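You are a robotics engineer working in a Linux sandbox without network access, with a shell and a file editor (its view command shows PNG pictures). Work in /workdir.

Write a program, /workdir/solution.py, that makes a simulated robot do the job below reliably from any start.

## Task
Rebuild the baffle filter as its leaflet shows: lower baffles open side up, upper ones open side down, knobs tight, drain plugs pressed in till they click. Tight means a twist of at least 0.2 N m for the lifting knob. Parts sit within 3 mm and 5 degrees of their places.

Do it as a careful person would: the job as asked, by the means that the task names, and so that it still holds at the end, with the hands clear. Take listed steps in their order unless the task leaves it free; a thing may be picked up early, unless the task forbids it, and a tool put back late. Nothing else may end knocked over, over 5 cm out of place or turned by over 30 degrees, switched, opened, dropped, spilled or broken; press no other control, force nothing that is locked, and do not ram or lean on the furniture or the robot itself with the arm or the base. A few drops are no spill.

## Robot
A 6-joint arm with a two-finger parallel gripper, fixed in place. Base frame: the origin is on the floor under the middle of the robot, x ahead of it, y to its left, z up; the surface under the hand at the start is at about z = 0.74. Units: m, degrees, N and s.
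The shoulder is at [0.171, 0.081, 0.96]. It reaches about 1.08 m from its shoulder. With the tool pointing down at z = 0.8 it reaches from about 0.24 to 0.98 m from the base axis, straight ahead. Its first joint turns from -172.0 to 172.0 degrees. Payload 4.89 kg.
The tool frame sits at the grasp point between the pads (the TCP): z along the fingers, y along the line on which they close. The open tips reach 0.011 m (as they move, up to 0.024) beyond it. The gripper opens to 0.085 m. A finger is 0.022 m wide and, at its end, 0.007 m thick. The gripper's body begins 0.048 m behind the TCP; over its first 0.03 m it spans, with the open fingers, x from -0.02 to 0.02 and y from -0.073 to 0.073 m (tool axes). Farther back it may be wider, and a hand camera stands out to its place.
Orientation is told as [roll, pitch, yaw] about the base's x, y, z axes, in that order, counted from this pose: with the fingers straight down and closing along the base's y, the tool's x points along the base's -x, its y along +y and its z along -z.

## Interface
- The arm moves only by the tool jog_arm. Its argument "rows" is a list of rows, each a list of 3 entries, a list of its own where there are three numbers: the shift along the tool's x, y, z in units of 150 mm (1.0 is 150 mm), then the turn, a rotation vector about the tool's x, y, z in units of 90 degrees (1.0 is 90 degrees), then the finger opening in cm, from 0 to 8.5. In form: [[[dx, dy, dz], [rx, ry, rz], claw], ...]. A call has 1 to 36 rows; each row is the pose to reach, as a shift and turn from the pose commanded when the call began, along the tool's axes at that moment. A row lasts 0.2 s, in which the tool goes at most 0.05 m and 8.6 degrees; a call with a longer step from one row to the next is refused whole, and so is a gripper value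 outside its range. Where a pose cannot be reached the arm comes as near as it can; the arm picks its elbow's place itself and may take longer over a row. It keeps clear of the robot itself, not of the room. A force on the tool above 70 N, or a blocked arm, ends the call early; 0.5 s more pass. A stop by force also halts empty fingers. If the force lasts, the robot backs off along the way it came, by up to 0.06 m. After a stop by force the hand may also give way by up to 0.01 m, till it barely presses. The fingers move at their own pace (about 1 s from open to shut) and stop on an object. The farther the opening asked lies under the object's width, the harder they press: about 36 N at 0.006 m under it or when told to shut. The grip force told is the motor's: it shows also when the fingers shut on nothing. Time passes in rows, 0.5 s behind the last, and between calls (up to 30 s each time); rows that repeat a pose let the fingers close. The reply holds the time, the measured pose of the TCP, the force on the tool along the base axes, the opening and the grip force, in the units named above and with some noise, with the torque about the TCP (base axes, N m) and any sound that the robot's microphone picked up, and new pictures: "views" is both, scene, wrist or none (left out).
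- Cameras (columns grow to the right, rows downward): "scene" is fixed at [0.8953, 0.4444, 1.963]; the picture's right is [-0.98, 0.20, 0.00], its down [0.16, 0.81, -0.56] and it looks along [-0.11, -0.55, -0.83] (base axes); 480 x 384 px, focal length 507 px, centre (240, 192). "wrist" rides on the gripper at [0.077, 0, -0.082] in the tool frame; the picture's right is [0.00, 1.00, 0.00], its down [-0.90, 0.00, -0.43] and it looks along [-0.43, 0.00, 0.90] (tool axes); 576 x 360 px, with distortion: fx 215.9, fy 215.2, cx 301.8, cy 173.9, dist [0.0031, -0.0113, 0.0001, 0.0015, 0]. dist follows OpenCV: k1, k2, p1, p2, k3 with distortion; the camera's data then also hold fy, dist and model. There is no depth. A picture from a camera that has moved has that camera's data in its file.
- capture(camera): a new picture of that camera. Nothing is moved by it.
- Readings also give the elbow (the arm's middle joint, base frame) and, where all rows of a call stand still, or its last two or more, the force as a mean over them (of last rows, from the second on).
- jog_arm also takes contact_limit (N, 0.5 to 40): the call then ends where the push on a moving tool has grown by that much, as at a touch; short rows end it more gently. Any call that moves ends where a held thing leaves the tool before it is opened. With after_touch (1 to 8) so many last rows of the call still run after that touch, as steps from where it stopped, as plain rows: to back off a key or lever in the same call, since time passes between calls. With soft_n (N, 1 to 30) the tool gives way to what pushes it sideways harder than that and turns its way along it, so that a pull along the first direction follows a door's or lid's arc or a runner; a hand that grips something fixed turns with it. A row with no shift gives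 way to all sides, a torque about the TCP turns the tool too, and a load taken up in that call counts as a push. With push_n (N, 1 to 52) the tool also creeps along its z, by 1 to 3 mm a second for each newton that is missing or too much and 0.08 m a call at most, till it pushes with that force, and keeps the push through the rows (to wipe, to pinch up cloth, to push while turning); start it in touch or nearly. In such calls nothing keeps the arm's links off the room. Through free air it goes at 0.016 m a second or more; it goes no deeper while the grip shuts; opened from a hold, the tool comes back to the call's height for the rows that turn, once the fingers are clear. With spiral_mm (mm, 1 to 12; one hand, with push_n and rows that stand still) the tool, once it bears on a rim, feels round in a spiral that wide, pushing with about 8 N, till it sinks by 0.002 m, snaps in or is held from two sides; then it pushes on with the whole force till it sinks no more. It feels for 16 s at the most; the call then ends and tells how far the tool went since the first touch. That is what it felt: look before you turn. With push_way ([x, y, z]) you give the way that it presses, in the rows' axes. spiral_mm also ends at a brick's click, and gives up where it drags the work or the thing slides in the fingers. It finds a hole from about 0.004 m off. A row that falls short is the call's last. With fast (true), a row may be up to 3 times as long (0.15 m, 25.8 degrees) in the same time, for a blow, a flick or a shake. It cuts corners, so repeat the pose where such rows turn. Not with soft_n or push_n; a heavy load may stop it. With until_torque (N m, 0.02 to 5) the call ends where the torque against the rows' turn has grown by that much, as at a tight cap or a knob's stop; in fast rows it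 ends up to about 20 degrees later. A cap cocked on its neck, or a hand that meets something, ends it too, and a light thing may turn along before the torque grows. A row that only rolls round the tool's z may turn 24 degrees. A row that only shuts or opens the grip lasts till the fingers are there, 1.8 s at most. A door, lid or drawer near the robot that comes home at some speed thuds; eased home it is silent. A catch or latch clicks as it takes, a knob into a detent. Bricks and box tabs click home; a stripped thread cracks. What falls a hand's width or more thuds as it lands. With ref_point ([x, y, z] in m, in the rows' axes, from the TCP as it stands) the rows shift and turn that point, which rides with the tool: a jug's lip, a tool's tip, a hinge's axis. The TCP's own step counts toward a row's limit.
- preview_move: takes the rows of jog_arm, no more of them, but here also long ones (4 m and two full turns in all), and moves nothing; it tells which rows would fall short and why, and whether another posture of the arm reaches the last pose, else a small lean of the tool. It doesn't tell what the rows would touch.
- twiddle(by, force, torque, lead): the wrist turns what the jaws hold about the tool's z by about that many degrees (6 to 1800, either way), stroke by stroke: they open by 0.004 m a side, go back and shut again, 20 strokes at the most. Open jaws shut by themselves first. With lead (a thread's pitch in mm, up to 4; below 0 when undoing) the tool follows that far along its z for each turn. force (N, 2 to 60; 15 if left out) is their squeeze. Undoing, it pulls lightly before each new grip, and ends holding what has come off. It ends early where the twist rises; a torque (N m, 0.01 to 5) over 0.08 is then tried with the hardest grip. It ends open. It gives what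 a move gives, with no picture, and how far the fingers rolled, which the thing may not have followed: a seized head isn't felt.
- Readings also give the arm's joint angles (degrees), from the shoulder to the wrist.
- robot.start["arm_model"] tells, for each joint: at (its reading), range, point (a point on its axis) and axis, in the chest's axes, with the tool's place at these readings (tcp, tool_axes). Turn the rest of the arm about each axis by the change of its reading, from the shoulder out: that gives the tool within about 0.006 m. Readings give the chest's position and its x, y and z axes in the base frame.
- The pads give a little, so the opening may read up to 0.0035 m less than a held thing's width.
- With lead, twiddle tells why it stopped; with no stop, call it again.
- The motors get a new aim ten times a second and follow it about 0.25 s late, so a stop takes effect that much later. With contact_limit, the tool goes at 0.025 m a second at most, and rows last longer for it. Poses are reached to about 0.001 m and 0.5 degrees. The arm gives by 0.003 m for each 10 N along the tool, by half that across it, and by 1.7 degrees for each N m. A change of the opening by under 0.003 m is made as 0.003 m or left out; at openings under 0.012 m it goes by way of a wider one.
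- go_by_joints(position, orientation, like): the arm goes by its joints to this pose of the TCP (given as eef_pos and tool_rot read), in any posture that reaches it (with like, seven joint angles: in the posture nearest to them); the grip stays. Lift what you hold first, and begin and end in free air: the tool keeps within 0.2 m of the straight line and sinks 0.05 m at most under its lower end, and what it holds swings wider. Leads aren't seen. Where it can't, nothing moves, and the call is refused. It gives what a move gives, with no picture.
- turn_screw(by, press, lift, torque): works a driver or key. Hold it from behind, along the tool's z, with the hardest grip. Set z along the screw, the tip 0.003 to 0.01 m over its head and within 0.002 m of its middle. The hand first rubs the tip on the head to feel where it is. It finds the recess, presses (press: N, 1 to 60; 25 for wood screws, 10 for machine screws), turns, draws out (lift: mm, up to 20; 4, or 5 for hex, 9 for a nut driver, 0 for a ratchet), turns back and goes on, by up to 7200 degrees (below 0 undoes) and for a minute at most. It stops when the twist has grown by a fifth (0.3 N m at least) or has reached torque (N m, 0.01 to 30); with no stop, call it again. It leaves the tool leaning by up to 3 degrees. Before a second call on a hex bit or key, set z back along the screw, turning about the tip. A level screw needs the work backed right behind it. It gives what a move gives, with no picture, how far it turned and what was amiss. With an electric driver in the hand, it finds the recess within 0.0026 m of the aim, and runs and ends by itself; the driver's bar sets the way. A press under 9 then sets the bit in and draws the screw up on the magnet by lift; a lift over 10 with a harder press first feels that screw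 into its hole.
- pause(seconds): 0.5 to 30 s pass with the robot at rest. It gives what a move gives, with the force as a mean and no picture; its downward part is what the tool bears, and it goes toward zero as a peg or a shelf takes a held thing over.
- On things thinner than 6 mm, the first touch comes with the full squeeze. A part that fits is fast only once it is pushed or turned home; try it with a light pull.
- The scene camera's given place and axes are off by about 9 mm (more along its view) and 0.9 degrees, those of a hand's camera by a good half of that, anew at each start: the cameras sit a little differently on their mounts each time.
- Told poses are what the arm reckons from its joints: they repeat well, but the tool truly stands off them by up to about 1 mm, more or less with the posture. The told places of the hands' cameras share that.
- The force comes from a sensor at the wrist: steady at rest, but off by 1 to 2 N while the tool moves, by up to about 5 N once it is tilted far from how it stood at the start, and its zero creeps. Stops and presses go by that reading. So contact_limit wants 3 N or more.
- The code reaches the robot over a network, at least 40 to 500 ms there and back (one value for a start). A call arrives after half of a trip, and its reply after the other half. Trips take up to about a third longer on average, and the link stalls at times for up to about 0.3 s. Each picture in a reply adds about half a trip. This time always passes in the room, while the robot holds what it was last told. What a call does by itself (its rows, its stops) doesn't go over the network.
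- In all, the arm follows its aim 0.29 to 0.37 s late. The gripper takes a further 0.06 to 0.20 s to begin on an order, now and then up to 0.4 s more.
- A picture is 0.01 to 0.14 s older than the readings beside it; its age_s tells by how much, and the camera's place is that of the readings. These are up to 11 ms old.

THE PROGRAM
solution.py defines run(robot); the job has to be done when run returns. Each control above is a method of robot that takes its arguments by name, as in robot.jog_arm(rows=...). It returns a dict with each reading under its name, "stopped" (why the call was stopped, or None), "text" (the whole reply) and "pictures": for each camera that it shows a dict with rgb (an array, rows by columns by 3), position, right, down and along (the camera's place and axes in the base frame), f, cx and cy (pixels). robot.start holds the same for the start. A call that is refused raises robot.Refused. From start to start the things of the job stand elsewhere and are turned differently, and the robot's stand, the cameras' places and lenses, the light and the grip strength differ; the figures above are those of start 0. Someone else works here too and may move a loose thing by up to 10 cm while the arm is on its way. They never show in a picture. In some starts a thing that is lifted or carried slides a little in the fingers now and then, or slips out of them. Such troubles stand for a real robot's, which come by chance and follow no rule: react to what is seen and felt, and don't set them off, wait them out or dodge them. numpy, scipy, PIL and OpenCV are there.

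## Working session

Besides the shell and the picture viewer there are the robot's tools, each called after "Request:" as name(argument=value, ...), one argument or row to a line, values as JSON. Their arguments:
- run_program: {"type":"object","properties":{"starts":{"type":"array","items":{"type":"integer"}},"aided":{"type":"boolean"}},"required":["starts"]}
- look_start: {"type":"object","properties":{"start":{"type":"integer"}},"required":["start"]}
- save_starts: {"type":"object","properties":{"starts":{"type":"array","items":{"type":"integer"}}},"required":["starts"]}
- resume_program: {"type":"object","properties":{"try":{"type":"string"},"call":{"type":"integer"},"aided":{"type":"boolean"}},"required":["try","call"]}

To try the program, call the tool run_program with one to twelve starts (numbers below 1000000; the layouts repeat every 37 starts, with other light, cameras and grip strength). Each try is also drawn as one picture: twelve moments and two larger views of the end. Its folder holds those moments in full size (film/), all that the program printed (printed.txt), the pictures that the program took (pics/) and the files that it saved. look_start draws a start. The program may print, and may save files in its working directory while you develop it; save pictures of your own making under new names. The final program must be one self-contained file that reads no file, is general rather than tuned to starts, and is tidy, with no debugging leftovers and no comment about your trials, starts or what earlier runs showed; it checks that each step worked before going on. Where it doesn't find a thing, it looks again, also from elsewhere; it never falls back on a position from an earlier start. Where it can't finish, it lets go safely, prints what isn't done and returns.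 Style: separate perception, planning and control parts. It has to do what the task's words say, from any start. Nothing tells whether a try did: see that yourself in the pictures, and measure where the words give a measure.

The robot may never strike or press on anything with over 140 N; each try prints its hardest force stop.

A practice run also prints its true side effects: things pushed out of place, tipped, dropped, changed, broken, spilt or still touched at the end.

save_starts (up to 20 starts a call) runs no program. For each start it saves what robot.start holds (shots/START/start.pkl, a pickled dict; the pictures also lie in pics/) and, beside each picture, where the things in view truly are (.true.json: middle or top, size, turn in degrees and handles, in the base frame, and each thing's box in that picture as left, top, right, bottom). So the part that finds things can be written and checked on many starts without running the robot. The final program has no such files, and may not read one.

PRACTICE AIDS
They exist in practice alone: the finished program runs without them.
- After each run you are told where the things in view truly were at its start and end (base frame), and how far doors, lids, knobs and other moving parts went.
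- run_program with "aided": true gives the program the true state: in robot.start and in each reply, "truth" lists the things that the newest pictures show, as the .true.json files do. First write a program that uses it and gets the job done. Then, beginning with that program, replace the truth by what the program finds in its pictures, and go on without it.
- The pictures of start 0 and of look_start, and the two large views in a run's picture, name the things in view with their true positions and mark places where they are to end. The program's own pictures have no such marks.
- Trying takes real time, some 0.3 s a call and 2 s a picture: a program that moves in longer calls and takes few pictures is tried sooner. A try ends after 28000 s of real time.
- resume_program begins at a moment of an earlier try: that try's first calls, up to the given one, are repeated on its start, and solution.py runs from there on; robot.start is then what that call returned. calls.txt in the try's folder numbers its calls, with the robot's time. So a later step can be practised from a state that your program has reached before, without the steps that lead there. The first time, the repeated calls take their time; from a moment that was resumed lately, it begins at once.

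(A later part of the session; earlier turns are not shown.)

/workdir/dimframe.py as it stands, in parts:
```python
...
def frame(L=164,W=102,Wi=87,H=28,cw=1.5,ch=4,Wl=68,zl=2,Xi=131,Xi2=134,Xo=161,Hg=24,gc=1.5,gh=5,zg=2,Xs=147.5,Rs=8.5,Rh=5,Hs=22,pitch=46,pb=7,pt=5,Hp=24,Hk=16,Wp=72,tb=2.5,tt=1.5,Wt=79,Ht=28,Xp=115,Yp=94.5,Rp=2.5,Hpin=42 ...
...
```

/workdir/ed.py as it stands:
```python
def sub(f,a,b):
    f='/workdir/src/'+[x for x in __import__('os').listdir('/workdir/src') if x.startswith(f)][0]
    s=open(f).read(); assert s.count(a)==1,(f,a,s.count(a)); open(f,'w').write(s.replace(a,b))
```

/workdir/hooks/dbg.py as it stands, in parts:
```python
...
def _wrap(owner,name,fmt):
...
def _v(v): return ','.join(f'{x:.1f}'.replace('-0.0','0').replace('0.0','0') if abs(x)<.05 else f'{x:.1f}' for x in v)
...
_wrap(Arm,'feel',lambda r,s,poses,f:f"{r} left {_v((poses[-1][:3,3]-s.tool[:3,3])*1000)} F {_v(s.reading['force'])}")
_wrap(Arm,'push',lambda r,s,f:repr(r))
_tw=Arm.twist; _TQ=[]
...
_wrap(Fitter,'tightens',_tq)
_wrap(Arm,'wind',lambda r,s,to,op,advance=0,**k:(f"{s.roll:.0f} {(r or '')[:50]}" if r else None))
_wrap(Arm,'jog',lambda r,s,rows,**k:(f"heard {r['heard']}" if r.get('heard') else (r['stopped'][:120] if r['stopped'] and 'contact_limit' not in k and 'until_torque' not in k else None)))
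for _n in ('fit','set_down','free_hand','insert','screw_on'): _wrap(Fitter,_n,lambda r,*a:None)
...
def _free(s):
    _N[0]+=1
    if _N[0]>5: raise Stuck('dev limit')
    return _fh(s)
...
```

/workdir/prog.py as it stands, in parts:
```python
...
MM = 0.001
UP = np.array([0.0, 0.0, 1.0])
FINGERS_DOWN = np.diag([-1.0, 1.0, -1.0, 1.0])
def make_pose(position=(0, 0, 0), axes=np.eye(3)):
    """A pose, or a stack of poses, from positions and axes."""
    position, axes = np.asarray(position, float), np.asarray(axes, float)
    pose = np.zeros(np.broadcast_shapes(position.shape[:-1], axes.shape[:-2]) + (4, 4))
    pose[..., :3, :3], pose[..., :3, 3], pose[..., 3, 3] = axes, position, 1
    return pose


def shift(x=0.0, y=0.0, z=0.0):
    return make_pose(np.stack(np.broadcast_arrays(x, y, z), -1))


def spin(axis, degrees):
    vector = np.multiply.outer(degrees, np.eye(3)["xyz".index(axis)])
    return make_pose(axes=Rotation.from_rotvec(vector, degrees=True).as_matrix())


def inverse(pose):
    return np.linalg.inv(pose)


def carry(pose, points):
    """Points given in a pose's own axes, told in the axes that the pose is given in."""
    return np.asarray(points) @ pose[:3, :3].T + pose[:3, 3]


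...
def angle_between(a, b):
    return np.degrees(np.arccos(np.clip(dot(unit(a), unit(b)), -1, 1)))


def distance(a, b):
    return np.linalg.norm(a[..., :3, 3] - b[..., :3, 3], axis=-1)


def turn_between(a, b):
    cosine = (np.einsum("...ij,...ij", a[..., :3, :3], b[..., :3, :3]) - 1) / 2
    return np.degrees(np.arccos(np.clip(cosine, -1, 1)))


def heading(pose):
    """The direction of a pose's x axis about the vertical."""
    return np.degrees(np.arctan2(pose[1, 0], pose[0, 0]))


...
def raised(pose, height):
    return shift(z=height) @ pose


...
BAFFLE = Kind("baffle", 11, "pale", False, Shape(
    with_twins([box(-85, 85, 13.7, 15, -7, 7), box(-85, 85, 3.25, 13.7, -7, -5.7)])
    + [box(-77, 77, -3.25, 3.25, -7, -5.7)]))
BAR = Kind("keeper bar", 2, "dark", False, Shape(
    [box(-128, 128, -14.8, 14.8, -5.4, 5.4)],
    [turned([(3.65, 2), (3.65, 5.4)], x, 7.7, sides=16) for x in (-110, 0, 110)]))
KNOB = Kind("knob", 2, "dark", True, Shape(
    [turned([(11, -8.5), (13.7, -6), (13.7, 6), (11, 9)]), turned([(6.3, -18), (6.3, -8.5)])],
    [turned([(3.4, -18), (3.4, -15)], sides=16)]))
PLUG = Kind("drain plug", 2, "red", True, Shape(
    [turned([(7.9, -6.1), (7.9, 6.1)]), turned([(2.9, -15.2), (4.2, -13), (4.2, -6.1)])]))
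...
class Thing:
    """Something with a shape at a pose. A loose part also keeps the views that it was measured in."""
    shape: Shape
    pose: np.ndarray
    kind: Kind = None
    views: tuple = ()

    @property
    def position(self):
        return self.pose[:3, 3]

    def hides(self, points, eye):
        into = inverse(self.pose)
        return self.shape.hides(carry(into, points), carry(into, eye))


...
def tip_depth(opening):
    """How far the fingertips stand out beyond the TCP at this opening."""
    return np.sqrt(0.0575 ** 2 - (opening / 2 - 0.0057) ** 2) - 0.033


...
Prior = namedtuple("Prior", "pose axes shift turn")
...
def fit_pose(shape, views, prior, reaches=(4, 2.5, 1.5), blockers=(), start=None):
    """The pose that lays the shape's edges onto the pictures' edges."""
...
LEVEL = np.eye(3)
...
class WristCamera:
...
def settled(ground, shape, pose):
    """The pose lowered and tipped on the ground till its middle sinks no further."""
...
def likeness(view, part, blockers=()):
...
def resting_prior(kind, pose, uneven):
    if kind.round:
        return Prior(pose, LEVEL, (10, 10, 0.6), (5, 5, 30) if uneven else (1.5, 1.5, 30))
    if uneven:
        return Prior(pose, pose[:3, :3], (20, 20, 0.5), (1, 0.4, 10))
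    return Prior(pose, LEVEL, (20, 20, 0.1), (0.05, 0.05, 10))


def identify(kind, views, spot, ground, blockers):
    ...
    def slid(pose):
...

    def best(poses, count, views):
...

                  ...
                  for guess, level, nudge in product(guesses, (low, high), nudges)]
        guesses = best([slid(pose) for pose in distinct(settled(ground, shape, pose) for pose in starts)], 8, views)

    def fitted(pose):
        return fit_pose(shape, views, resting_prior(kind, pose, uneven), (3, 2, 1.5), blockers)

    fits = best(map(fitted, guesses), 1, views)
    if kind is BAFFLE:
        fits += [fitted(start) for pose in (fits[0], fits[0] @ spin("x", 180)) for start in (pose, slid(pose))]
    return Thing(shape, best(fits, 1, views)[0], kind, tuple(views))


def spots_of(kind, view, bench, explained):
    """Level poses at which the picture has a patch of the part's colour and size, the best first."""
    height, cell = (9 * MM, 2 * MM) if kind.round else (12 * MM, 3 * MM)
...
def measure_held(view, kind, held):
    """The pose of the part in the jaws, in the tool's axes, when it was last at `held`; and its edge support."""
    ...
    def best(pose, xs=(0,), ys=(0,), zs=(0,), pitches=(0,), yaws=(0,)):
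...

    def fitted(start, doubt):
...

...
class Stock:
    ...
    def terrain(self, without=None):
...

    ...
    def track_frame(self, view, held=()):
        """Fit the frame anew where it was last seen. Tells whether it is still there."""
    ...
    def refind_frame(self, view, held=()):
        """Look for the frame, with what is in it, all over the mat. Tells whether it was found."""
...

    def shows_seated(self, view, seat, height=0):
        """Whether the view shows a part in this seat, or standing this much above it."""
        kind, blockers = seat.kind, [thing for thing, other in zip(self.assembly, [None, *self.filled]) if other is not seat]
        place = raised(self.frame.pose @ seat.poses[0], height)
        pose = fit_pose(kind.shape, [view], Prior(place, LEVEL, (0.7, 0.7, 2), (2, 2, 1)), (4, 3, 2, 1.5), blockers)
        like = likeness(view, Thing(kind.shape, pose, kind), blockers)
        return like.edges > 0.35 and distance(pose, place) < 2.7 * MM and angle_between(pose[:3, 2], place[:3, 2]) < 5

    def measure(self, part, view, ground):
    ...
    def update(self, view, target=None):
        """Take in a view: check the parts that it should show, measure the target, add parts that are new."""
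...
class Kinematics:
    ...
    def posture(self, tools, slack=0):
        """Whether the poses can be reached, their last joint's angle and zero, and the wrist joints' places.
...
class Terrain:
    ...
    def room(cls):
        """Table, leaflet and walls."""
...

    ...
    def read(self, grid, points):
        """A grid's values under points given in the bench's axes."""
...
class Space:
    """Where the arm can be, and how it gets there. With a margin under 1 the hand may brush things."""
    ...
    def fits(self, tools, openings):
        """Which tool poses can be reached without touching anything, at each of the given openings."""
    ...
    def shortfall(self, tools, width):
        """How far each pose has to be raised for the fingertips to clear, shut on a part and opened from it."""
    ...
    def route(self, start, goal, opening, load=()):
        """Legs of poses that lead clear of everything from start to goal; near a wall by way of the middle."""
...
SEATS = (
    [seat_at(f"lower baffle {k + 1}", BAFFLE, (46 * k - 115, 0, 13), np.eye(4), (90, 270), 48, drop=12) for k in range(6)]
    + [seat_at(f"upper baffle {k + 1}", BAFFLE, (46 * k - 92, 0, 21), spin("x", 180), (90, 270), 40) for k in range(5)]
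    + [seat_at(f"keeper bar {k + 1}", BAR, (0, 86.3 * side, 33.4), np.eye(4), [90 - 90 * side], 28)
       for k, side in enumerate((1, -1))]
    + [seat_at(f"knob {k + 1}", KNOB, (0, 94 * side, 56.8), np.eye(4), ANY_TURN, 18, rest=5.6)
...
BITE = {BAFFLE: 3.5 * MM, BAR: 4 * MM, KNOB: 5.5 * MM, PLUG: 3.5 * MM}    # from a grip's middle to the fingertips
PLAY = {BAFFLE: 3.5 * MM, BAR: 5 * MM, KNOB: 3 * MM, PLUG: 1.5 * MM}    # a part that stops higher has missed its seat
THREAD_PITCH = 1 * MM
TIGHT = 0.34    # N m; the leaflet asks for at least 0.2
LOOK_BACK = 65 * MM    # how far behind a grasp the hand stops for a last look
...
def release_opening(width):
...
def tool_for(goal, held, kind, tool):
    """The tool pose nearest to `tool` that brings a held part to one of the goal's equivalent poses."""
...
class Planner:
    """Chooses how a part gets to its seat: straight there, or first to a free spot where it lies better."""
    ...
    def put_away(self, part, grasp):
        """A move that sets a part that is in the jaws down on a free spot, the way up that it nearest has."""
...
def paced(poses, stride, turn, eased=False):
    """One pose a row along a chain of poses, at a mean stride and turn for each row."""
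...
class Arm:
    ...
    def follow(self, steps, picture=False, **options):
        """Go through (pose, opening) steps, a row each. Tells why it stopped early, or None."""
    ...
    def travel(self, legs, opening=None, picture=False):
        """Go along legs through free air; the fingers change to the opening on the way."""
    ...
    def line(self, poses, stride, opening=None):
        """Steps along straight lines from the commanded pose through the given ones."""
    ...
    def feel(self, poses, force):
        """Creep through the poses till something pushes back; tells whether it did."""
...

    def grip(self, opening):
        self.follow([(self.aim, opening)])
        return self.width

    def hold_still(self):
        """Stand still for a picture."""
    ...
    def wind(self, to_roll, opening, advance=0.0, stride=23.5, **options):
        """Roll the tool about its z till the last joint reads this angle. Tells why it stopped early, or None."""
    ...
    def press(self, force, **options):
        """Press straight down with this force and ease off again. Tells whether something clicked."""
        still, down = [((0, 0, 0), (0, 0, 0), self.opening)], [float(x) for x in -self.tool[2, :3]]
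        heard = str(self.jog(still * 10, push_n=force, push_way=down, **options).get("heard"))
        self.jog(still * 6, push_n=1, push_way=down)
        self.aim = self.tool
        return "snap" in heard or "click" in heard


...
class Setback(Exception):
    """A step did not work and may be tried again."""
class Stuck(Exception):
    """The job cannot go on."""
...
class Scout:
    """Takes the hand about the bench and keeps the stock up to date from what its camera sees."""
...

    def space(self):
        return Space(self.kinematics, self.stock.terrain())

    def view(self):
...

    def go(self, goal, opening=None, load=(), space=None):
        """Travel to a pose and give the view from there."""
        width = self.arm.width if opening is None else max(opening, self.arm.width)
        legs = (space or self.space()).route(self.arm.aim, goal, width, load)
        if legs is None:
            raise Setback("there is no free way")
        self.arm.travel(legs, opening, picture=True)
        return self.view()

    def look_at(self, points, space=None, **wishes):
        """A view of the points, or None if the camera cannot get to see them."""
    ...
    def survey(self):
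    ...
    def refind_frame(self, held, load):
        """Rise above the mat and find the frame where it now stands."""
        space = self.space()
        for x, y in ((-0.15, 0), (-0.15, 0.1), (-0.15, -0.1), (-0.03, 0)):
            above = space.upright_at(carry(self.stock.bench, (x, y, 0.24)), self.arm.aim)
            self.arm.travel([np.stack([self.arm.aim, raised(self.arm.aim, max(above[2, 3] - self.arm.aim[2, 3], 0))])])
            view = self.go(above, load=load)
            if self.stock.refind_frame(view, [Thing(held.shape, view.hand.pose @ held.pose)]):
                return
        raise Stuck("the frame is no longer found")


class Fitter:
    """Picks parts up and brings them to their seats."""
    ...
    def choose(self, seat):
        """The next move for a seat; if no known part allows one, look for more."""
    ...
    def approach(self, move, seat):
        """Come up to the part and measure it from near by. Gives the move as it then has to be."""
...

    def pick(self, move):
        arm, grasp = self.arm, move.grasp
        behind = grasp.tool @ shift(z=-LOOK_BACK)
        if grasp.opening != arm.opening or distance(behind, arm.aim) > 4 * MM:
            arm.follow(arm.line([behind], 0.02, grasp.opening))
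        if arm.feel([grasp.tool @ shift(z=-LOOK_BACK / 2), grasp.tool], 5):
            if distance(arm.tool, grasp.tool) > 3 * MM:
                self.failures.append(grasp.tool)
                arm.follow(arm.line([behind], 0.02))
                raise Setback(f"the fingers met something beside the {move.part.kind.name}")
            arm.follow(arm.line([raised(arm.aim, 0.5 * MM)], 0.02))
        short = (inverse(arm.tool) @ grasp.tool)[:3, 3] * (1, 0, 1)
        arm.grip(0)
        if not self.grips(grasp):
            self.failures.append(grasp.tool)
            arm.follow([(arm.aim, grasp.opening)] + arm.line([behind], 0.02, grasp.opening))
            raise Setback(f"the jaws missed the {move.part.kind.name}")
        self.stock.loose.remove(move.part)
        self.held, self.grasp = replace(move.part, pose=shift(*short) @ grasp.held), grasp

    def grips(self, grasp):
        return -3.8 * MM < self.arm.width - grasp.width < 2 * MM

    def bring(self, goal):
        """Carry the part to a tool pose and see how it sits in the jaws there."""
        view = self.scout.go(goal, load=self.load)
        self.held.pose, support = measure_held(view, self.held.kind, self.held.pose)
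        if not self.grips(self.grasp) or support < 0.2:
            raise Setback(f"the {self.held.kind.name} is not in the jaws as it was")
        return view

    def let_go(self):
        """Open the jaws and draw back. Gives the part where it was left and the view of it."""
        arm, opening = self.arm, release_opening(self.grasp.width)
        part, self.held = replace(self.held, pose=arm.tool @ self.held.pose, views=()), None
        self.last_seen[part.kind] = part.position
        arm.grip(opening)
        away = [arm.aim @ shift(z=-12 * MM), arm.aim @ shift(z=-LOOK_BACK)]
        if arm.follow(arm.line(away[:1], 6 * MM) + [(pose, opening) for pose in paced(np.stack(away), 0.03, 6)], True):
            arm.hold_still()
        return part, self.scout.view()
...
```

```bash
cd /workdir && cat > t.py <<'E'
from ed import sub
s=open('src/t_job.py').read()
a=s.index('    def pick(self, move):'); 
s=s[:a]+'''    def pick(self, move):
        arm, grasp = self.arm, move.grasp
        behind = grasp.tool @ shift(z=-LOOK_BACK)
        if grasp.opening != arm.opening or distance(behind, arm.aim) > 4 * MM:
            arm.follow(arm.line([behind], 0.02, grasp.opening))
        if arm.feel([grasp.tool @ shift(z=-LOOK_BACK / 2), grasp.tool], 5):
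            if distance(arm.tool, grasp.tool) > 3 * MM:
                self.failures.append(grasp.tool)
                arm.follow(arm.line([behind], 0.02))
                raise Setback(f"the fingers met something beside the {move.part.kind.name}")
            arm.lift(0.5 * MM)
        short = (inverse(arm.tool) @ grasp.tool)[:3, 3] * (1, 0, 1)
        arm.grip(0)
        if not self.grips(grasp):
            self.failures.append(grasp.tool)
            arm.grip(min(release_opening(arm.width), grasp.opening))
            arm.follow(arm.line([behind], 0.02))
            raise Setback(f"the jaws missed the {move.part.kind.name}")
        self.stock.loose.remove(move.part)
        self.held, self.grasp = replace(move.part, pose=shift(*short) @ grasp.held), grasp

    def grips(self, grasp):
        return max(grasp.width - 3.8 * MM, EMPTY) < self.arm.width < grasp.width + 2.5 * MM

    def bring(self, goal):
        """Carry the part to a tool pose and see how it sits in the jaws there. Gives the view, or None if it isn't seen."""
        view = self.scout.go(goal, load=self.load)
        pose, support = measure_held(view, self.held.kind, self.held.pose)
        if not self.grips(self.grasp) or support < 0.33:
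            return None
        self.held.pose = pose
        return view

    def let_go(self):
        """Open the jaws and draw back. Gives the part where it was left and the view of it."""
        arm, opening = self.arm, release_opening(max(self.grasp.width, self.arm.width))
        part, self.held = replace(self.held, pose=arm.tool @ self.held.pose, views=()), None
        self.last_seen[part.kind] = part.position
        arm.grip(opening)
        away = [arm.aim @ shift(z=-12 * MM), arm.aim @ shift(z=-LOOK_BACK)]
        if arm.follow(arm.line(away[:1], 6 * MM) + [(pose, opening) for pose in paced(np.stack(away), 0.03, 6)], True):
            arm.hold_still()
        return part, self.scout.view()

    def set_down(self, move):
        """Put the part on a free spot and measure it there."""
        kind, place = self.held.kind, move.tool @ move.grasp.held
        self.bring(raised(move.tool, 25 * MM))
        goal = tool_for(place[None], self.held.pose, kind, move.tool)
        goal = goal if self.scout.kinematics.posture(goal, slack=1).reachable else move.tool
        self.arm.feel([raised(goal, 12 * MM), raised(goal, -4 * MM)], 4)
        part, view = self.let_go()
        self.stock.loose.append(part)
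        self.stock.update(view, part)

    def line_up(self, seat, tool):
        """Hold the part over its seat and measure both. Gives the tool pose that brings it to rest there."""
        for _ in range(3):
            view = self.bring(raised(tool, seat.hover))
            if view is None:
                raise Setback(f"the {seat.kind.name} is not in the jaws as it was")
            found = self.stock.track_frame(view, [Thing(self.held.shape, view.hand.pose @ self.held.pose)])
            if not found:
                self.scout.refind_frame(self.held, self.load)
            tool = tool_for(raised(self.stock.frame.pose @ seat.poses, seat.rest), self.held.pose, seat.kind, tool)
            if not self.scout.space(margin=-1.5).fits(raised(tool, seat.drop + 2 * MM)[None], [self.grasp.width])[0]:
                raise Setback(f"the {seat.kind.name} cannot be seated as it is held")
            if found:
                return tool
        raise Setback("the frame cannot be measured")

    def lower(self, seat, tool):
        """Lower the part till it rests or the fingers have no more room. Tells whether it is in its seat by then."""
        arm, beyond = self.arm, 2.5 * MM
        lowest = min(self.scout.space().shortfall(raised(tool, -beyond)[None], self.grasp.width)[0] - beyond, seat.drop)

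        def is_in():
            return arm.tool[2, 3] - tool[2, 3] < max(lowest, 0) + PLAY[seat.kind]

        touched = arm.feel([raised(tool, seat.hover - 8 * MM), raised(tool, lowest if seat.drop else -beyond)], 5)
        if seat.kind.round and self.grips(self.grasp) and not is_in():
            arm.press(9, spiral_mm=5)
        if not is_in() or not self.grips(self.grasp):
            return False
        if touched and not seat.kind.round:
            arm.lift(0.6 * MM)
        return True

    def insert(self, seat, tool):
        for x, y in self.NUDGES:
            tool = self.line_up(seat, tool)
            if self.lower(seat, shift(x * MM, y * MM) @ tool):
                return
            self.arm.lift(15 * MM)
        raise Setback(f"the {seat.name} does not go in")

    def screw_on(self):
        """Run the knob down its stud stroke by stroke, then tighten it. Tells whether it got tight."""
        arm, width = self.arm, self.grasp.width
        centred = make_pose(carry(arm.tool, self.held.position) + UP * (tip_depth(width) - BITE[KNOB])) @ FINGERS_DOWN
        arm.grip(release_opening(width))
        arm.follow(arm.line([centred @ spin("z", heading(centred) - heading(arm.aim))], 5 * MM))
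        for _ in range(15):
            if arm.roll > 100:
                arm.wind(-165, release_opening(width))
            if arm.wind(165, width - 4.4 * MM, advance=THREAD_PITCH, until_torque=0.15) and self.tightens():
                return True
        return False

    def tightens(self):
        """Turn the knob on slowly with a fresh, hard grip. Tells whether its twist rose to tight."""
        arm = self.arm
        arm.grip(release_opening(self.grasp.width))
        if arm.roll > 20:
            arm.wind(20, arm.opening)
        arm.grip(0)
        return "torque" in (arm.wind(arm.roll + 135, 0, THREAD_PITCH, stride=4, until_torque=TIGHT) or "")

    def press_home(self, seat):
        """Press the plug that stands in its socket with shut fingers. Tells whether it clicked down into its place."""
        arm, space = self.arm, self.scout.space()
        top = carry(self.stock.frame.pose @ seat.poses[0], (0, 0, 6.1 * MM + tip_depth(0)))
        tools = make_pose(top) @ spin("z", range(0, 360, 15)) @ FINGERS_DOWN
        tools = tools[space.fits(raised(tools, 2 * MM), [0])]
        if not len(tools):
            return False
        tool = tools[np.abs(self.scout.kinematics.posture(tools).roll - arm.roll).argmin()]
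        self.scout.travel(raised(tool, 25 * MM), 0)
        home = False
        for force in (48, 52, 52):
            if not home and arm.feel([raised(tool, -4 * MM)], 4):
                clicked = arm.press(force)
                home = abs(arm.tool[2, 3] - tool[2, 3]) < (3 * MM if clicked else 1.5 * MM)
                arm.lift(5 * MM if not home else 0.05)
        return home

    def is_seated(self, seat, view, height=0):
        """Whether the part is seen in its seat, if not in this view then together with one from elsewhere."""
        if self.stock.shows_seated([view], seat, height):
            return True
        other = self.scout.look_at(carry(self.stock.frame.pose @ seat.poses[0], seat.kind.shape.points[::20]), tried=[view.eye])
        return other is not None and self.stock.track_frame(other) and self.stock.shows_seated([other, view], seat, height)

    def fit(self, move):
        """Bring the part in the jaws to its seat and make it fast there."""
        seat = move.seat
        self.insert(seat, move.tool)
        tight = seat.kind is not KNOB or self.screw_on()
        part, view = self.let_go()
        self.stock.track_frame(view, [part])
        if not self.is_seated(seat, view, seat.rest if seat.kind is PLUG else 0):
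            raise Setback(f"the {seat.kind.name} is not seen in its seat")
        if not tight or seat.kind is PLUG and not self.press_home(seat):
            raise Setback(f"the {seat.kind.name} does not get fast")
        self.stock.filled.append(seat)

    def free_hand(self):
        """After a setback: rise, and put down whatever is still in the jaws."""
        arm = self.arm
        if self.held is not None:
            self.last_seen[self.held.kind] = carry(arm.tool, self.held.position)
        arm.lift(0.03)
        if self.held is not None and arm.grip(0) < EMPTY:
            self.held = None
        if self.held is not None:
            grasp = self.grasp._replace(tool=arm.aim, held=self.held.pose)
            move = Planner(self.scout.kinematics, self.stock, arm.aim).put_away(self.held, grasp)
            if move is None:
                raise Stuck(f"there is no room to put the {self.held.kind.name} down")
            self.set_down(move)

    def fill(self, seat):
        """Go on, through setbacks, till a part sits in this seat."""
        reason = None
        for _ in range(self.TRIES):
            try:
                if reason is not None:
                    self.free_hand()
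                reason, move = None, self.approach(self.choose(seat), seat)
                self.pick(move)
                if move.seat is not None:
                    return self.fit(move)
                self.set_down(move)
            except (Setback, Interrupted) as setback:
                reason = str(setback)
                print(f"{seat.name}: {reason}")
        raise Stuck(reason or "it took too many moves")


def run(robot):
    scout = Scout(robot)
    try:
        scout.survey()
        fitter = Fitter(scout)
        for seat in SEATS:
            fitter.fill(seat)
    except (Stuck, Setback, Interrupted, robot.Refused) as trouble:
        print(f"Stopped: {trouble}.")
    scout.arm.lift(0.08)
    filled = scout.stock.filled if scout.stock else []
    missing = [seat.name for seat in SEATS if not any(seat is other for other in filled)]
    print(f"Not done: {', '.join(missing)}." if missing else "The filter is rebuilt.")
'''
open('src/t_job.py','w').write(s)
sub('t_','''    def space(self):
        return Space(self.kinematics, self.stock.terrain())
''','''    def space(self, margin=1):
        return Space(self.kinematics, self.stock.terrain(), margin)
''')
sub('t_','''    def go(self, goal, opening=None, load=(), space=None):
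        """Travel to a pose and give the view from there."""
        width = self.arm.width if opening is None else max(opening, self.arm.width)
        legs = (space or self.space()).route(self.arm.aim, goal, width, load)
        if legs is None:
            raise Setback("there is no free way")
        self.arm.travel(legs, opening, picture=True)
        return self.view()
''','''    def travel(self, goal, opening=None, load=(), space=None, picture=False):
        width = self.arm.width if opening is None else max(opening, self.arm.width)
        legs = (space or self.space()).route(self.arm.aim, goal, width, load)
        if legs is None:
            raise Setback("there is no free way")
        self.arm.travel(legs, opening, picture)

    def go(self, goal, opening=None, load=(), space=None):
        """Travel to a pose and give the view from there."""
        self.travel(goal, opening, load, space, picture=True)
        return self.view()
''')
sub('t_','''            self.arm.travel([np.stack([self.arm.aim, raised(self.arm.aim, max(above[2, 3] - self.arm.aim[2, 3], 0))])])
''','''            self.arm.lift(max(above[2, 3] - self.arm.aim[2, 3], 0))
''')
sub('m_','''    def grip(self, opening):''','''    def lift(self, height):
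        self.follow(self.line([raised(self.aim, height)], 0.02))

    def grip(self, opening):''')
sub('m_','still * 10, push_n=force','still * 14, push_n=force')
sub('m_','''    @property
    def force(self):
        return np.array(self.reading.get("mean force", self.reading["force"]))

''','')
sub('h_','PLAY = {BAFFLE: 3.5 * MM, BAR: 5 * MM, KNOB: 3 * MM, PLUG: 1.5 * MM}','PLAY = {BAFFLE: 3.5 * MM, BAR: 5 * MM, KNOB: 2.5 * MM, PLUG: 0.3 * MM}')
sub('h_','THREAD_PITCH = 1 * MM','EMPTY = 0.7 * MM    # jaws that shut further than this hold nothing\nTHREAD_PITCH = 1 * MM')
sub('d_','''    def shows_seated(self, view, seat, height=0):
        """Whether the view shows a part in this seat, or standing this much above it."""''','''    def shows_seated(self, views, seat, height=0):
        """Whether the views show a part in this seat, or standing this much above it."""''')
sub('d_','''        pose = fit_pose(kind.shape, [view], Prior(place, LEVEL, (0.7, 0.7, 2), (2, 2, 1)), (4, 3, 2, 1.5), blockers)
        like = likeness(view, Thing(kind.shape, pose, kind), blockers)
        return like.edges > 0.35 and distance(pose, place) < 2.7 * MM and angle_between(pose[:3, 2], place[:3, 2]) < 5
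''','''        pose = fit_pose(kind.shape, views, Prior(place, LEVEL, (0.7, 0.7, 2), (2, 2, 1)), (4, 3, 2, 1.5), blockers)
        like = likeness(views[0], Thing(kind.shape, pose, kind), blockers)
        return like.edges > 0.4 and distance(pose, place) < 2.7 * MM and angle_between(pose[:3, 2], place[:3, 2]) < 8
''')
sub('d_','''        fits += [fitted(start) for pose in (fits[0], fits[0] @ spin("x", 180)) for start in (pose, slid(pose))]
    return Thing(shape, best(fits, 1, views)[0], kind, tuple(views))
''','''        fits += [fitted(start) for pose in (fits[0], fits[0] @ spin("x", 180)) for start in (pose, slid(pose))]
    pose = best(fits, 1, views)[0]
    if uneven and not kind.round and turn_between(pose, resting := settled(ground, shape, pose)) < 8:
        pose = fit_pose(shape, views, resting_prior(kind, resting, False), (2, 1.5), blockers)
    return Thing(shape, pose, kind, tuple(views))
''')
s=open('hooks/dbg.py').read()
a=s.index("_wrap(Arm,'push'"); b=s.index("_wrap(Arm,'wind'")
s=s[:a]+'''_wrap(Arm,'press',lambda r,s,f,**k:f"{f} {r} z {s.tool[2,3]*1000:.1f}")
_wrap(Fitter,'tightens',lambda r,s:f"{r} tq {-s.arm.tool[:3,2]@s.arm.reading['torque']:.2f}")
_wrap(Fitter,'lower',lambda r,s,seat,t:f"{r} {_v((s.arm.tool-t)[:3,3]*1000)}")
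_wrap(Fitter,'press_home',lambda r,s,seat:f"{r}")
'''+s[b:]
s=s.replace('''lambda r,s,to,op,advance=0,**k:(f"{s.roll:.0f} {(r or '')[:50]}" if r else None)''','''lambda r,s,to,op,*a,**k:(f"{s.roll:.0f}/{to:.0f} {(r or '')[:40]}" if r else None)''').replace("if _N[0]>5:","if _N[0]>8:")
s=s.replace("'contact_limit' not in k and 'until_torque' not in k","('left' in r['stopped'] or 'contact_limit' not in k and 'until_torque' not in k)")
open('hooks/dbg.py','w').write(s)
E
python3 t.py && ./build.sh dbg && export OMP_NUM_THREADS=1 OPENBLAS_NUM_THREADS=1 && python3 -m pyflakes prog.py; cat tp.py; (time python3 tp.py 0 1 2 5) 2>&1 | cut -c1-260 | tail -30
```

```text
from dv import *
def one(s):
    st=true_stock(s); r=load(f'shots/{s}/start.pkl'); kin=Kinematics(r); here=tool_pose(r); o=f'{s}: '; t0=time.time(); tm=0
    for seat in SEATS:
        for k in range(5):
            up=(st.frame.pose@seat.poses[0])[2,2]
            parts=[p for p in st.loose if p.kind is seat.kind and (p.kind.round or p.pose[2,2]*up>0)]
            if not parts: o+='-'; break
            t1=time.time(); pl=Planner(kin,st,here); m=next_move(kin,st,here,(),parts,seat); tm=max(tm,time.time()-t1)
            if m is None: o+=f' NONE({seat.name}) '; st.loose.remove(parts[0]); break
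            g=m.grasp; lean=angle_between(g.tool[:3,2],-UP)
            if pl.crowded.route(here,g.tool@shift(z=-LOOK_BACK),g.opening) is None: o+=' NOROUTE1 '
            load_=[carry(g.held,m.part.shape.points[::5])]
            if pl.without(m.part).route(raised(g.tool,.02),raised(m.tool,.03),g.width,load_) is None: o+=' NOROUTE2 '
            odd=lean>13 or g.width<.005 or m.seat is None or g.opening-g.width<.015
            o+=(f" {seat.kind.name[:2] if seat.kind is not KNOB else 'KN'}[{'S ' if m.seat is None else ''}{lean:.0f}>{angle_between(m.tool[:3,2],-UP):.0f} w{g.width*1000:.0f}+{(g.opening-g.width)*1000:.0f}] " if odd else '.')
            here=raised(m.tool,.06); m.part.pose=m.tool@g.held
            if m.seat is not None:
                m.part.pose[2,3]=(st.frame.pose@seat.poses[0])[2,3]; st.loose.remove(m.part); st.filled.append(seat); break
        else: o+=' LOOP '
    return o.replace('  ',' ')+f' {time.time()-t0:.0f}s max {tm:.1f}'
if __name__=='__main__':
    from multiprocessing import Pool
    cv2.setNumThreads(1)
    for l in Pool(2).imap(one,[int(a) for a in sys.argv[1:]] or range(37)): print(l)
0: ..... ba[40>0 w1+16] ......... dr[57>31 w16+16] - 2s max 0.6
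1: ..... ba[8>0 w1+16] ..... ke[0>0 w30+10] .. KN[S 12>12 w27+16] . dr[S 0>0 w16+16] dr[60>30 w16+16] - 2s max 0.6
2: ..... ba[S 33>33 w1+16] ......... KN[S 15>16 w27+16] KN[S 48>42 w27+16] . dr[60>30 w16+16] - 2s max 0.3
5: ............... dr[S 0>0 w16+16] dr[57>33 w16+16] - 2s max 0.7

real	0m4.930s
user	0m7.881s
sys	0m0.414s
python3.13: No module named pyflakes
```

Request:
run_program(
  starts=[76,82],
)

```text
start 76: the program ran to its end; ended at 399 s after 186 calls; force stops 0; side effects: none; picture: runs/014_start76/film.png
truly, at the start (base frame, m): baffle middle [0.764, -0.134, 0.757], turned -45.0 degrees; baffle middle [0.806, -0.177, 0.757], turned -45.0 degrees; baffle middle [0.849, -0.219, 0.757], turned -45.0 degrees; baffle middle [0.891, -0.262, 0.757], turned -45.0 degrees; baffle middle [0.933, -0.304, 0.757], turned -45.0 degrees; baffle middle [1.048, -0.339, 0.754], turned 124.0 degrees; baffle middle [0.339, -0.559, 0.757], turned 135.0 degrees; baffle middle [0.382, -0.601, 0.757], turned 135.0 degrees; baffle middle [0.424, -0.643, 0.757], turned 135.0 degrees; baffle middle [0.467, -0.686, 0.757], turned 135.0 degrees; baffle middle [0.509, -0.728, 0.757], turned 135.0 degrees; keeper bar middle [0.717, -0.512, 0.755], turned -135.0 degrees; keeper bar middle [0.761, -0.556, 0.755], turned 45.0 degrees; lifting knob middle [0.629, -0.694, 0.763], turned -23.0 degrees; lifting knob middle [0.501, -0.799, 0.763], turned -11.0 degrees
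truly, at the end (base frame, m): baffle middle [0.53, -0.488, 0.763], turned -135.0 degrees; baffle middle [0.563, -0.455, 0.763], turned 45.0 degrees; baffle middle [0.596, -0.422, 0.763], turned -135.0 degrees; baffle middle [0.631, -0.096, 0.747], turned -76.0 degrees; baffle middle [0.63, -0.093, 0.756], turned -76.0 degrees; baffle middle [1.048, -0.339, 0.754], turned 124.0 degrees; baffle middle [0.382, -0.601, 0.757], turned 135.0 degrees; baffle middle [0.424, -0.643, 0.757], turned 135.0 degrees; baffle middle [0.467, -0.686, 0.757], turned 135.0 degrees; baffle middle [0.509, -0.728, 0.757], turned 135.0 degrees; keeper bar middle [0.717, -0.512, 0.755], turned -135.0 degrees; keeper bar middle [0.761, -0.556, 0.755], turned 45.0 degrees; lifting knob middle [0.629, -0.694, 0.763], turned -23.0 degrees; lifting knob middle [0.501, -0.799, 0.763], turned -9.0 degrees; filter frame middle [0.611, -0.406, 0.775], turned -135.0 degrees; filter board middle [0.658, -0.453, 0.75], turned -135.0 degrees
lower baffle 3: the baffle is not in the jaws as it was
lower baffle 3: the lower baffle 3 does not go in
lower baffle 3: the lower baffle 3 does not go in
lower baffle 3: the lower baffle 3 does not go in
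lower baffle 3: the lower baffle 3 does not go in
lower baffle 3: stopped in row 4: the held thing left the tool; the commanded pose is now the measured one
lower baffle 3: the lower baffle 3 does not go in
lower baffle 3: the jaws missed the baffle
lower baffle 3: the jaws missed the baffle
Stopped: dev limit.
Not done: lower baffle 3, lower baffle 4, lower baffle 5, lower baffle 6, upper baffle 1, upper baffle 2, upper baffle 3, upper baffle 4, upper baffle 5, keeper bar 1, keeper bar 2, knob 1, knob 2, drain plug 1, drain plug 2.

start 82: the program ran to its end; ended at 666 s after 253 calls; force stops 0; side effects: none; picture: runs/014_start82/film.png
truly, at the start (base frame, m): baffle middle [0.485, 0.445, 0.757], turned 0.0 degrees; baffle middle [0.545, 0.445, 0.757], turned 0.0 degrees; baffle middle [0.605, 0.445, 0.757], turned 0.0 degrees; baffle middle [0.657, 0.502, 0.757], turned -174.0 degrees; baffle middle [0.725, 0.445, 0.757], turned 0.0 degrees; baffle middle [0.785, 0.445, 0.757], turned 0.0 degrees; baffle middle [0.485, -0.155, 0.757], turned -180.0 degrees; baffle middle [0.545, -0.155, 0.757], turned -180.0 degrees; baffle middle [0.605, -0.155, 0.757], turned -180.0 degrees; baffle middle [0.665, -0.155, 0.757], turned -180.0 degrees; baffle middle [0.725, -0.155, 0.757], turned -180.0 degrees; keeper bar middle [0.719, 0.145, 0.755], turned -90.0 degrees; keeper bar middle [0.781, 0.145, 0.755], turned 90.0 degrees; lifting knob middle [0.725, -0.037, 0.763], turned -10.0 degrees; lifting knob middle [0.822, -0.366, 0.753], turned -23.0 degrees; drain plug middle [0.61, -0.284, 0.758], turned -19.0 degrees
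truly, at the end (base frame, m): baffle middle [0.569, 0.03, 0.763], turned -90.0 degrees; baffle middle [0.57, 0.077, 0.763], turned 90.0 degrees; baffle middle [0.57, 0.123, 0.763], turned -90.0 degrees; baffle middle [0.57, 0.168, 0.763], turned 90.0 degrees; baffle middle [0.57, 0.053, 0.771], turned -90.0 degrees; baffle middle [0.569, 0.099, 0.771], turned -90.0 degrees; baffle middle [0.569, 0.145, 0.771], turned -90.0 degrees; baffle middle [0.57, 0.191, 0.771], turned -90.0 degrees; keeper bar middle [0.483, 0.145, 0.783], turned -90.0 degrees; keeper bar middle [0.655, 0.145, 0.783], turned 90.0 degrees; lifting knob middle [0.663, 0.145, 0.802], turned -22.0 degrees; lifting knob middle [0.475, 0.145, 0.802], turned -105.0 degrees; drain plug middle [0.569, -0.002, 0.774], turned 0.0 degrees; filter frame middle [0.569, 0.145, 0.775], turned -90.0 degrees; filter board middle [0.635, 0.145, 0.75], turned -90.0 degrees; filter leaflet middle [0.923, 0.145, 0.873], turned -90.0 degrees
lower baffle 4: the jaws missed the baffle
lower baffle 4: the baffle is not as it was seen
keeper bar 2: stopped in row 4: the held thing left the tool; the commanded pose is now the measured one
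drain plug 1: the drain plug does not get fast
The filter is rebuilt.
```

```bash
cd /workdir; grep -v "frame True" runs/014_start76/trace.txt | cut -c1-150 | head -90; echo; grep -v "frame True" runs/014_start82/trace.txt | cut -c1-130 | awk -F/ '($1>=22 && $1<45) || $1>108'
```

```text
8/24 survey keeper[762, -556, 755]/0 keeper[717, -512, 755]/0 baffle[890, -260, 757]/0 baffle[849, -219, 757]/0 baffle[934, -305, 757]/0 baffle[807, -
9/32 approach lower baffle 1 baffle[764, -135, 757]/0 lean 0>0 w30+16 cost 1.6
10/38 feel False left 0.1,-0.1,0.1 F -0.2,-0.4,0
11/39 pick w 30.1 d 0.1,0,-0.1 r 0,0,0
12/42 measure_held d -0.2,0.2,-0.1 r 0.1,0.1,-0.3 s0.58
13/45 feel False left -0.4,0.7,0.3 F -0.6,-0.2,-0.5
13/45 lower True 0.4,-0.7,10.2
15/48 shows_seated True d -0.2,-0.1,1.6 r -0.9,0.8,-0.1 e0.68 c1.00
16/52 approach lower baffle 2 baffle[807, -177, 757]/0 lean 0>0 w30+16 cost 0.8
17/56 feel False left 0,-0.1,0.3 F -0.7,0.2,0.3
18/58 pick w 30.1 d -0.1,0,-0.3 r 0,0,0
19/61 measure_held d 0.1,-0.6,-0.2 r -0.1,-0.7,0.2 s0.64
20/64 feel True left -0.3,0.4,-2.1 F -0.1,0,0.2
21/65 lower True 0.3,-0.4,0.4
23/69 shows_seated True d 0,-0.3,1.6 r 0.3,-1.8,0.2 e0.73 c1.00
24/72 approach lower baffle 3 baffle[849, -220, 757]/0 lean 0>0 w30+16 cost 0.6
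25/78 feel False left 0,-0.4,0.2 F 0.2,-0.2,0.1
26/79 pick w 30.1 d 0.3,0,-0.2 r 0,0,0
27/82 measure_held d -0.3,-0.5,-0.3 r 0.1,-0.4,-0.3 s0.65
28/85 feel True left -0.5,0.2,-8.8 F 0.7,-0.2,0.1
28/85 lower False 0.5,-0.2,6.3
30/88 measure_held d 0.9,3.2,1.8 r 0.4,3.3,0.3 s0.37
30/88 insert RAISED Setback the baffle is not in the jaws as it was
30/88 fit RAISED Setback the baffle is not in the jaws as it was
33/93 approach lower baffle 3 baffle[892, -262, 757]/0 lean 0>0 w30+16 cost 0.6
34/98 feel False left 0.1,0.4,-0.6 F 0.2,-0.1,0.1
35/100 pick w 30.1 d -0.3,0,0.6 r 0,0,0
36/103 measure_held d -0.3,-0.7,0.1 r 0,-0.7,-0.3 s0.64
37/106 feel True left -0.5,0.2,-16.0 F -0.1,0.8,3.2
37/106 lower False 0.5,-0.2,13.5
39/108 measure_held d 0,0.6,-0.4 r 0.1,-0.2,-0.2 s0.59
40/111 feel True left 0.1,0.5,-16.3 F 0.7,0.3,0.3
40/111 lower False -0.1,-0.5,13.8
42/114 measure_held d -0.1,0.3,-0.3 r 0.2,-0.2,0.1 s0.58
43/117 feel True left -0.2,-0.2,-17.4 F 0.6,-0.9,-0.2
43/117 lower False 0.2,0.2,14.9
45/119 measure_held d 0,-0.1,-0.2 r 0.2,-0.5,0.1 s0.60
46/122 feel True left -0.7,0.2,-16.8 F 0.6,0.5,0.3
46/122 lower False 0.7,-0.2,14.3
48/125 measure_held d 0,-0.3,-0.4 r 0.3,0.3,-0.1 s0.65
49/128 feel True left -0.4,0.7,-17.1 F -1.0,0.3,1.8
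49/128 lower False 0.4,-0.7,14.6
51/130 measure_held d -0.1,0.1,-0.1 r 0.2,0.2,-0.1 s0.63
52/133 feel True left -0.5,-0.1,-17.2 F 0.3,0.3,2.9
52/133 lower False 0.5,0.1,14.7
53/134 insert RAISED Setback the lower baffle 3 does not go in
53/134 fit RAISED Setback the lower baffle 3 does not go in
56/139 measure_held d 0.3,-0.5,0.5 r 0.3,-0.7,0.3 s0.65
57/141 feel True left -0.6,-0.1,-4.2 F 0.2,-0.2,0.8
60/147 approach lower baffle 3 baffle[630, -85, 747]/0 lean 0>0 w30+16 cost 0.4
61/152 feel False left 0.1,-0.2,0 F 0.5,-0.3,0.4
62/153 pick w 30.1 d 0,0,0 r 0,0,0
63/156 measure_held d -0.4,-0.7,0.2 r 0,-0.7,0.1 s0.65
64/159 feel True left -0.3,0.2,-16.1 F -0.3,-0.5,0.6
64/159 lower False 0.3,-0.2,13.6
66/162 measure_held d 0,0.3,-0.4 r 0.1,-0.1,-0.1 s0.64
67/164 feel True left -0.4,-0.1,-16.2 F 0.2,0.3,1.0
67/164 lower False 0.4,0.1,13.7
69/167 measure_held d -0.1,0.4,-0.4 r 0.4,-0.3,0 s0.61
70/170 feel True left 0.1,0.2,-16.8 F 0.1,-0.1,0.5
70/170 lower False -0.1,-0.2,14.3
72/172 measure_held d 0,-0.2,-0.4 r 0.3,-0.2,0 s0.63
73/175 feel True left -1.0,0.4,-17.4 F 0.3,0.5,1.6
73/175 lower False 1.0,-0.4,14.9
75/178 measure_held d -0.2,0,-0.2 r 0.3,0.1,0 s0.66
76/181 feel True left 0.2,0.7,-17.7 F -0.2,-0.5,0.8
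76/181 lower False -0.2,-0.7,15.2
78/183 measure_held d -0.1,0.1,-0.2 r 0.2,0.1,-0.1 s0.67
79/186 feel True left -0.3,-0.2,-17.5 F -0.6,-0.1,1.1
79/186 lower False 0.3,0.2,15.0
80/187 insert RAISED Setback the lower baffle 3 does not go in
80/187 fit RAISED Setback the lower baffle 3 does not go in
83/192 measure_held d 0.3,-0.3,3.0 r 0.5,1.1,0.2 s0.62
84/194 feel True left -0.4,0.5,-4.2 F -0.7,-0.3,1.2
87/200 approach lower baffle 3 baffle[630, -87, 747]/0 lean 0>0 w30+16 cost 0.4
88/205 feel False left 0.3,-0.4,-0.5 F 0.4,0.1,0.2
89/206 pick w 30.1 d -0.2,0,0.5 r 0,0,0
90/209 measure_held d -0.4,0.3,-0.6 r 0.1,3.3,-0.2 s0.54
91/212 feel True left -0.5,0.2,-19.9 F -0.5,0,1.2
91/212 lower False 0.5,-0.2,17.4
93/215 measure_held d 0.2,-0.2,-0.9 r 0.1,0.7,0.1 s0.57
94/217 feel True left -0.5,0.4,-21.1 F -0.5,0.1,0.6
94/217 lower False 0.5,-0.4,18.6
96/220 measure_held d 0,-0.1,-0.9 r 0.1,-0.4,0 s0.57
97/222 feel True left 0.5,-0.7,-23.7 F 0,-0.5,-0.5
97/222 lower False -0.5,0.7,21.2
99/225 measure_held d 3.1,0.2,0.8 r 0.1,0.6,0 s0.54
100/227 feel True left -0.4,0.4,-26.5 F 0,0.1,-0.3
100/227 lower False 0.4,-0.4,24.0
102/230 measure_held d -3.2,-0.1,0.4 r 0.2,0.1,-0.1 s0.54

22/68 shows_seated True d 0.2,-0.7,0.6 r 0,-3.3,-0.1 e0.64 c1.00
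23/71 approach lower baffle 3 baffle[605, 444, 757]/0 lean 0>0 w30+16 cost 0.6
24/77 feel False left 0.1,-0.2,0.4 F -0.8,-0.1,0.4
25/79 pick w 30.1 d 0.2,0,-0.4 r 0,0,0
26/82 measure_held d 0.5,-0.5,-0.1 r 0.2,-0.6,-0.1 s0.55
27/85 feel True left -0.6,-0.1,-2.1 F -0.2,-0.9,-0.6
28/86 lower True 0.3,0.1,0.4
30/90 shows_seated True d 0.2,-0.7,0.2 r -0.5,-5.0,-0.1 e0.67 c1.00
31/93 approach lower baffle 4 baffle[658, 501, 757]/0 lean 0>0 w30+16 cost 0.6
32/98 feel False left -0.1,0,0 F -1.0,-0.2,0.3
35/102 pick RAISED Setback the jaws missed the baffle
37/105 approach RAISED Setback the baffle is not as it was seen
39/109 approach lower baffle 4 baffle[613, 478, 757]/0 lean 0>0 w30+16 cost 0.6
40/115 feel False left -0.3,0.1,0.3 F -0.8,0,0.2
41/116 pick w 30.1 d -0.2,0,-0.3 r 0,0,0
42/119 measure_held d 0.4,-0.5,0 r 0.1,-0.5,0.2 s0.53
43/123 feel True left -0.6,0.1,-2.3 F -0.7,-1.1,1.2
44/124 lower True 0.5,-0.3,0.9
109/280 shows_seated True d -0.5,-0.2,0.2 r 0.3,-0.2,-0.2 e0.68 c1.00
110/282 approach keeper bar 2 keeper[781, 145, 755]/0 lean 0>0 w30+16 cost 1.3
111/287 feel False left 0.2,-0.1,-0.3 F -0.4,-0.4,0.3
112/288 pick w 29.4 d -0.1,0,0.3 r 0,0,0
113/289 jog stopped in row 4: the held thing left the tool; the commanded pose is now the measured one
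113/289 insert RAISED Interrupted stopped in row 4: the held thing left the tool; the commanded pose is now the measured one
113/289 fit RAISED Interrupted stopped in row 4: the held thing left the tool; the commanded pose is now the measured one
116/293 search drain [537, -281, 758]/89 drain [606, -283, 758]/89 knob[822, -366, 749]/179 keeper[779, 146, 755]/0
117/296 approach keeper bar 2 keeper[779, 146, 755]/0 lean 0>0 w30+16 cost 1.3
118/300 feel False left 0.5,0.6,-0.5 F -1.3,0.5,-0.4
119/301 pick w 29.4 d 0.6,0,0.5 r 0,0,0
120/304 measure_held d 0.1,0.6,0.1 r 0,-0.1,-0.1 s0.55
121/306 feel True left -0.6,0.2,-1.8 F -1.4,0,0.2
122/307 lower True 0.6,-0.1,-0.2
124/310 shows_seated True d -0.3,-0.2,0 r 0.8,0.7,0 e0.73 c0.53
126/316 approach knob 1 knob[821, -366, 749]/179 STAGE lean 60>31 w27+16 cost 7.5
127/321 feel False left -0.8,0.1,-0.5 F -0.6,0,1.4
128/322 pick w 27.2 d -0.5,0,0.2 r 0,0,0
129/326 measure_held d 0.2,0.1,0.3 r -0.1,-1.2,0 s0.47
130/328 feel True left 0,0.1,-4.0 F -0.9,0,-0.8
136/346 approach knob 1 knob[676, -198, 763]/91 STAGE lean 48>43 w27+16 cost 4.9
138/352 feel False left -0.1,-0.5,-0.2 F -0.8,0.6,1.3
139/354 pick w 28.5 d 0.2,0,0.5 r 0,0,0
140/357 measure_held d -2.0,0.2,7.0 r 0.1,1.7,0 s0.50
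141/359 feel True left -0.5,0.7,-3.0 F -1.2,-0.8,-1.3
144/366 approach knob 1 knob[668, -196, 768]/1 lean 0>1 w27+16 cost 0.1
145/371 feel False left 0.1,0.1,0.1 F -0.8,0.2,-0.6
146/372 pick w 28.2 d -0.1,0,-0.1 r 0,0,0
147/375 measure_held d 0.3,0.1,0.2 r 0.1,1.7,0 s0.64
148/377 feel True left -0.9,0.3,-6.2 F -1.3,0.4,0.2
149/383 jog stopped in row 14: it sank and bears again, or is held from two sides; the commanded pose is now the measured one
150/386 press 9 False z 830.9
150/386 lower True -0.2,-0.9,-0.2
167/451 wind -112/165 stopped in row 6: the torque grew by the
170/454 wind -110/22 stopped in row 3: the torque grew by the
170/454 tightens True tq -0.31
172/458 shows_seated True d 0.2,-0.3,-0.6 r 0.2,-0.3,0 e0.69 c0.94
173/460 approach knob 2 knob[724, -38, 768]/1 lean 0>1 w27+16 cost 0.2
174/465 feel False left -1.0,-0.7,0 F -1.0,0.1,-0.1
175/466 pick w 27.5 d 0.7,0,0 r 0,0,0
176/469 measure_held d 0,0.1,0 r -0.1,-0.7,0 s0.54
177/471 feel True left -0.3,0.2,-2.9 F -0.8,0,0.7
177/471 lower True 0.3,-0.2,0.4
192/528 wind 87/165 stopped in row 15: the torque grew by th
196/534 wind 26/155 stopped in row 3: the torque grew by the
196/534 tightens True tq -0.17
198/537 shows_seated True d 0.1,0.1,0 r 0.7,-0.1,0.1 e0.62 c0.93
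200/542 approach drain plug 1 drain [606, -284, 758]/84 lean 57>27 w16+16 cost 4.8
201/547 feel False left -0.8,-0.4,-0.1 F -1.2,-1.7,-1.4
202/549 pick w 15.4 d -0.5,0,-0.6 r 0,0,0
203/552 measure_held d -6.9,0.1,9.4 r 0,15.5,0 s0.51
204/555 feel True left 0.2,0.6,-2.6 F -0.4,0.5,2.2
204/555 lower True -0.2,-0.6,0.1
206/558 shows_seated False d 0.1,0.3,-0.4 r -0.5,-0.1,0 e0.37 c0.00
207/561 shows_seated True d 0,0,0 r -0.8,0.2,0 e0.68 c0.00
209/564 feel False left -0.3,-0.1,0.3 F -1.1,-0.6,0.5
210/566 feel False left -0.3,-0.1,0 F -1.1,-0.6,0.5
211/566 feel False left -0.3,-0.1,0.1 F -1.1,-0.7,0.4
211/566 press_home False
211/566 fit RAISED Setback the drain plug does not get fast
213/572 approach drain plug 1 drain [537, -280, 758]/85 STAGE lean 0>5 w16+16 cost 0.4
214/577 feel False left -0.7,0.3,-0.2 F -1.0,0.8,-0.3
215/579 pick w 15.4 d -0.2,0,0.2 r 0,0,0
216/581 measure_held d -0.5,0.1,0 r 0,0,0 s0.51
217/583 feel True left -0.1,0.4,-4.6 F 0,0.1,0.6
220/590 approach drain plug 1 drain [615, -195, 758]/90 lean 57>33 w16+16 cost 5.0
221/594 feel False left 0,-0.5,0.4 F -1.3,-1.6,-2.4
222/596 pick w 14.7 d 0.2,0,-0.5 r 0,0,0
223/599 measure_held d -0.2,0,-0.1 r 0,-0.4,0 s0.67
224/602 feel True left -0.3,0,-2.4 F 0,-0.3,1.2
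224/602 lower True 0.3,0,-0.1
226/605 shows_seated True d 0.1,-0.3,1.5 r 0.7,0,0 e0.75 c0.99
228/608 feel True left -0.1,0.3,-11.8 F -1.1,-0.3,0.1
229/612 jog heard snap
230/614 press 48 True z 809.1
231/615 press_home True
232/616 search drain [595, 337, 758]/90
233/620 approach drain plug 2 drain [596, 337, 758]/89 STAGE lean 0>1 w16+16 cost 0.4
234/625 feel False left 0.5,0.5,-0.3 F -0.6,0.2,0
235/627 pick w 14.7 d 0.6,0,0.3 r 0,0,0
236/630 measure_held d 0.2,0.2,0.1 r 0,-0.2,0 s0.48
237/632 feel True left -0.4,-0.2,-3.6 F -0.9,0.6,0.1
240/639 approach drain plug 2 drain [674, 424, 758]/89 lean 57>32 w16+16 cost 5.1
242/644 feel False left 0.3,0,0.2 F -1.7,0,-0.9
243/646 pick w 14.7 d 0.1,0,-0.2 r 0,0,0
244/649 measure_held d -0.5,-0.1,0 r 0.1,0.3,0 s0.62
245/651 feel True left 0.3,0.7,-2.1 F -0.2,-0.4,1.5
245/651 lower True -0.3,-0.7,-0.4
247/654 shows_seated True d 0,-0.6,1.2 r 0.2,0.5,0 e0.76 c0.93
249/658 feel True left -0.1,0.3,-11.0 F -1.1,0.4,-0.4
250/661 jog heard snap
251/663 press 48 True z 808.9
252/665 press_home True
253/666 end
```

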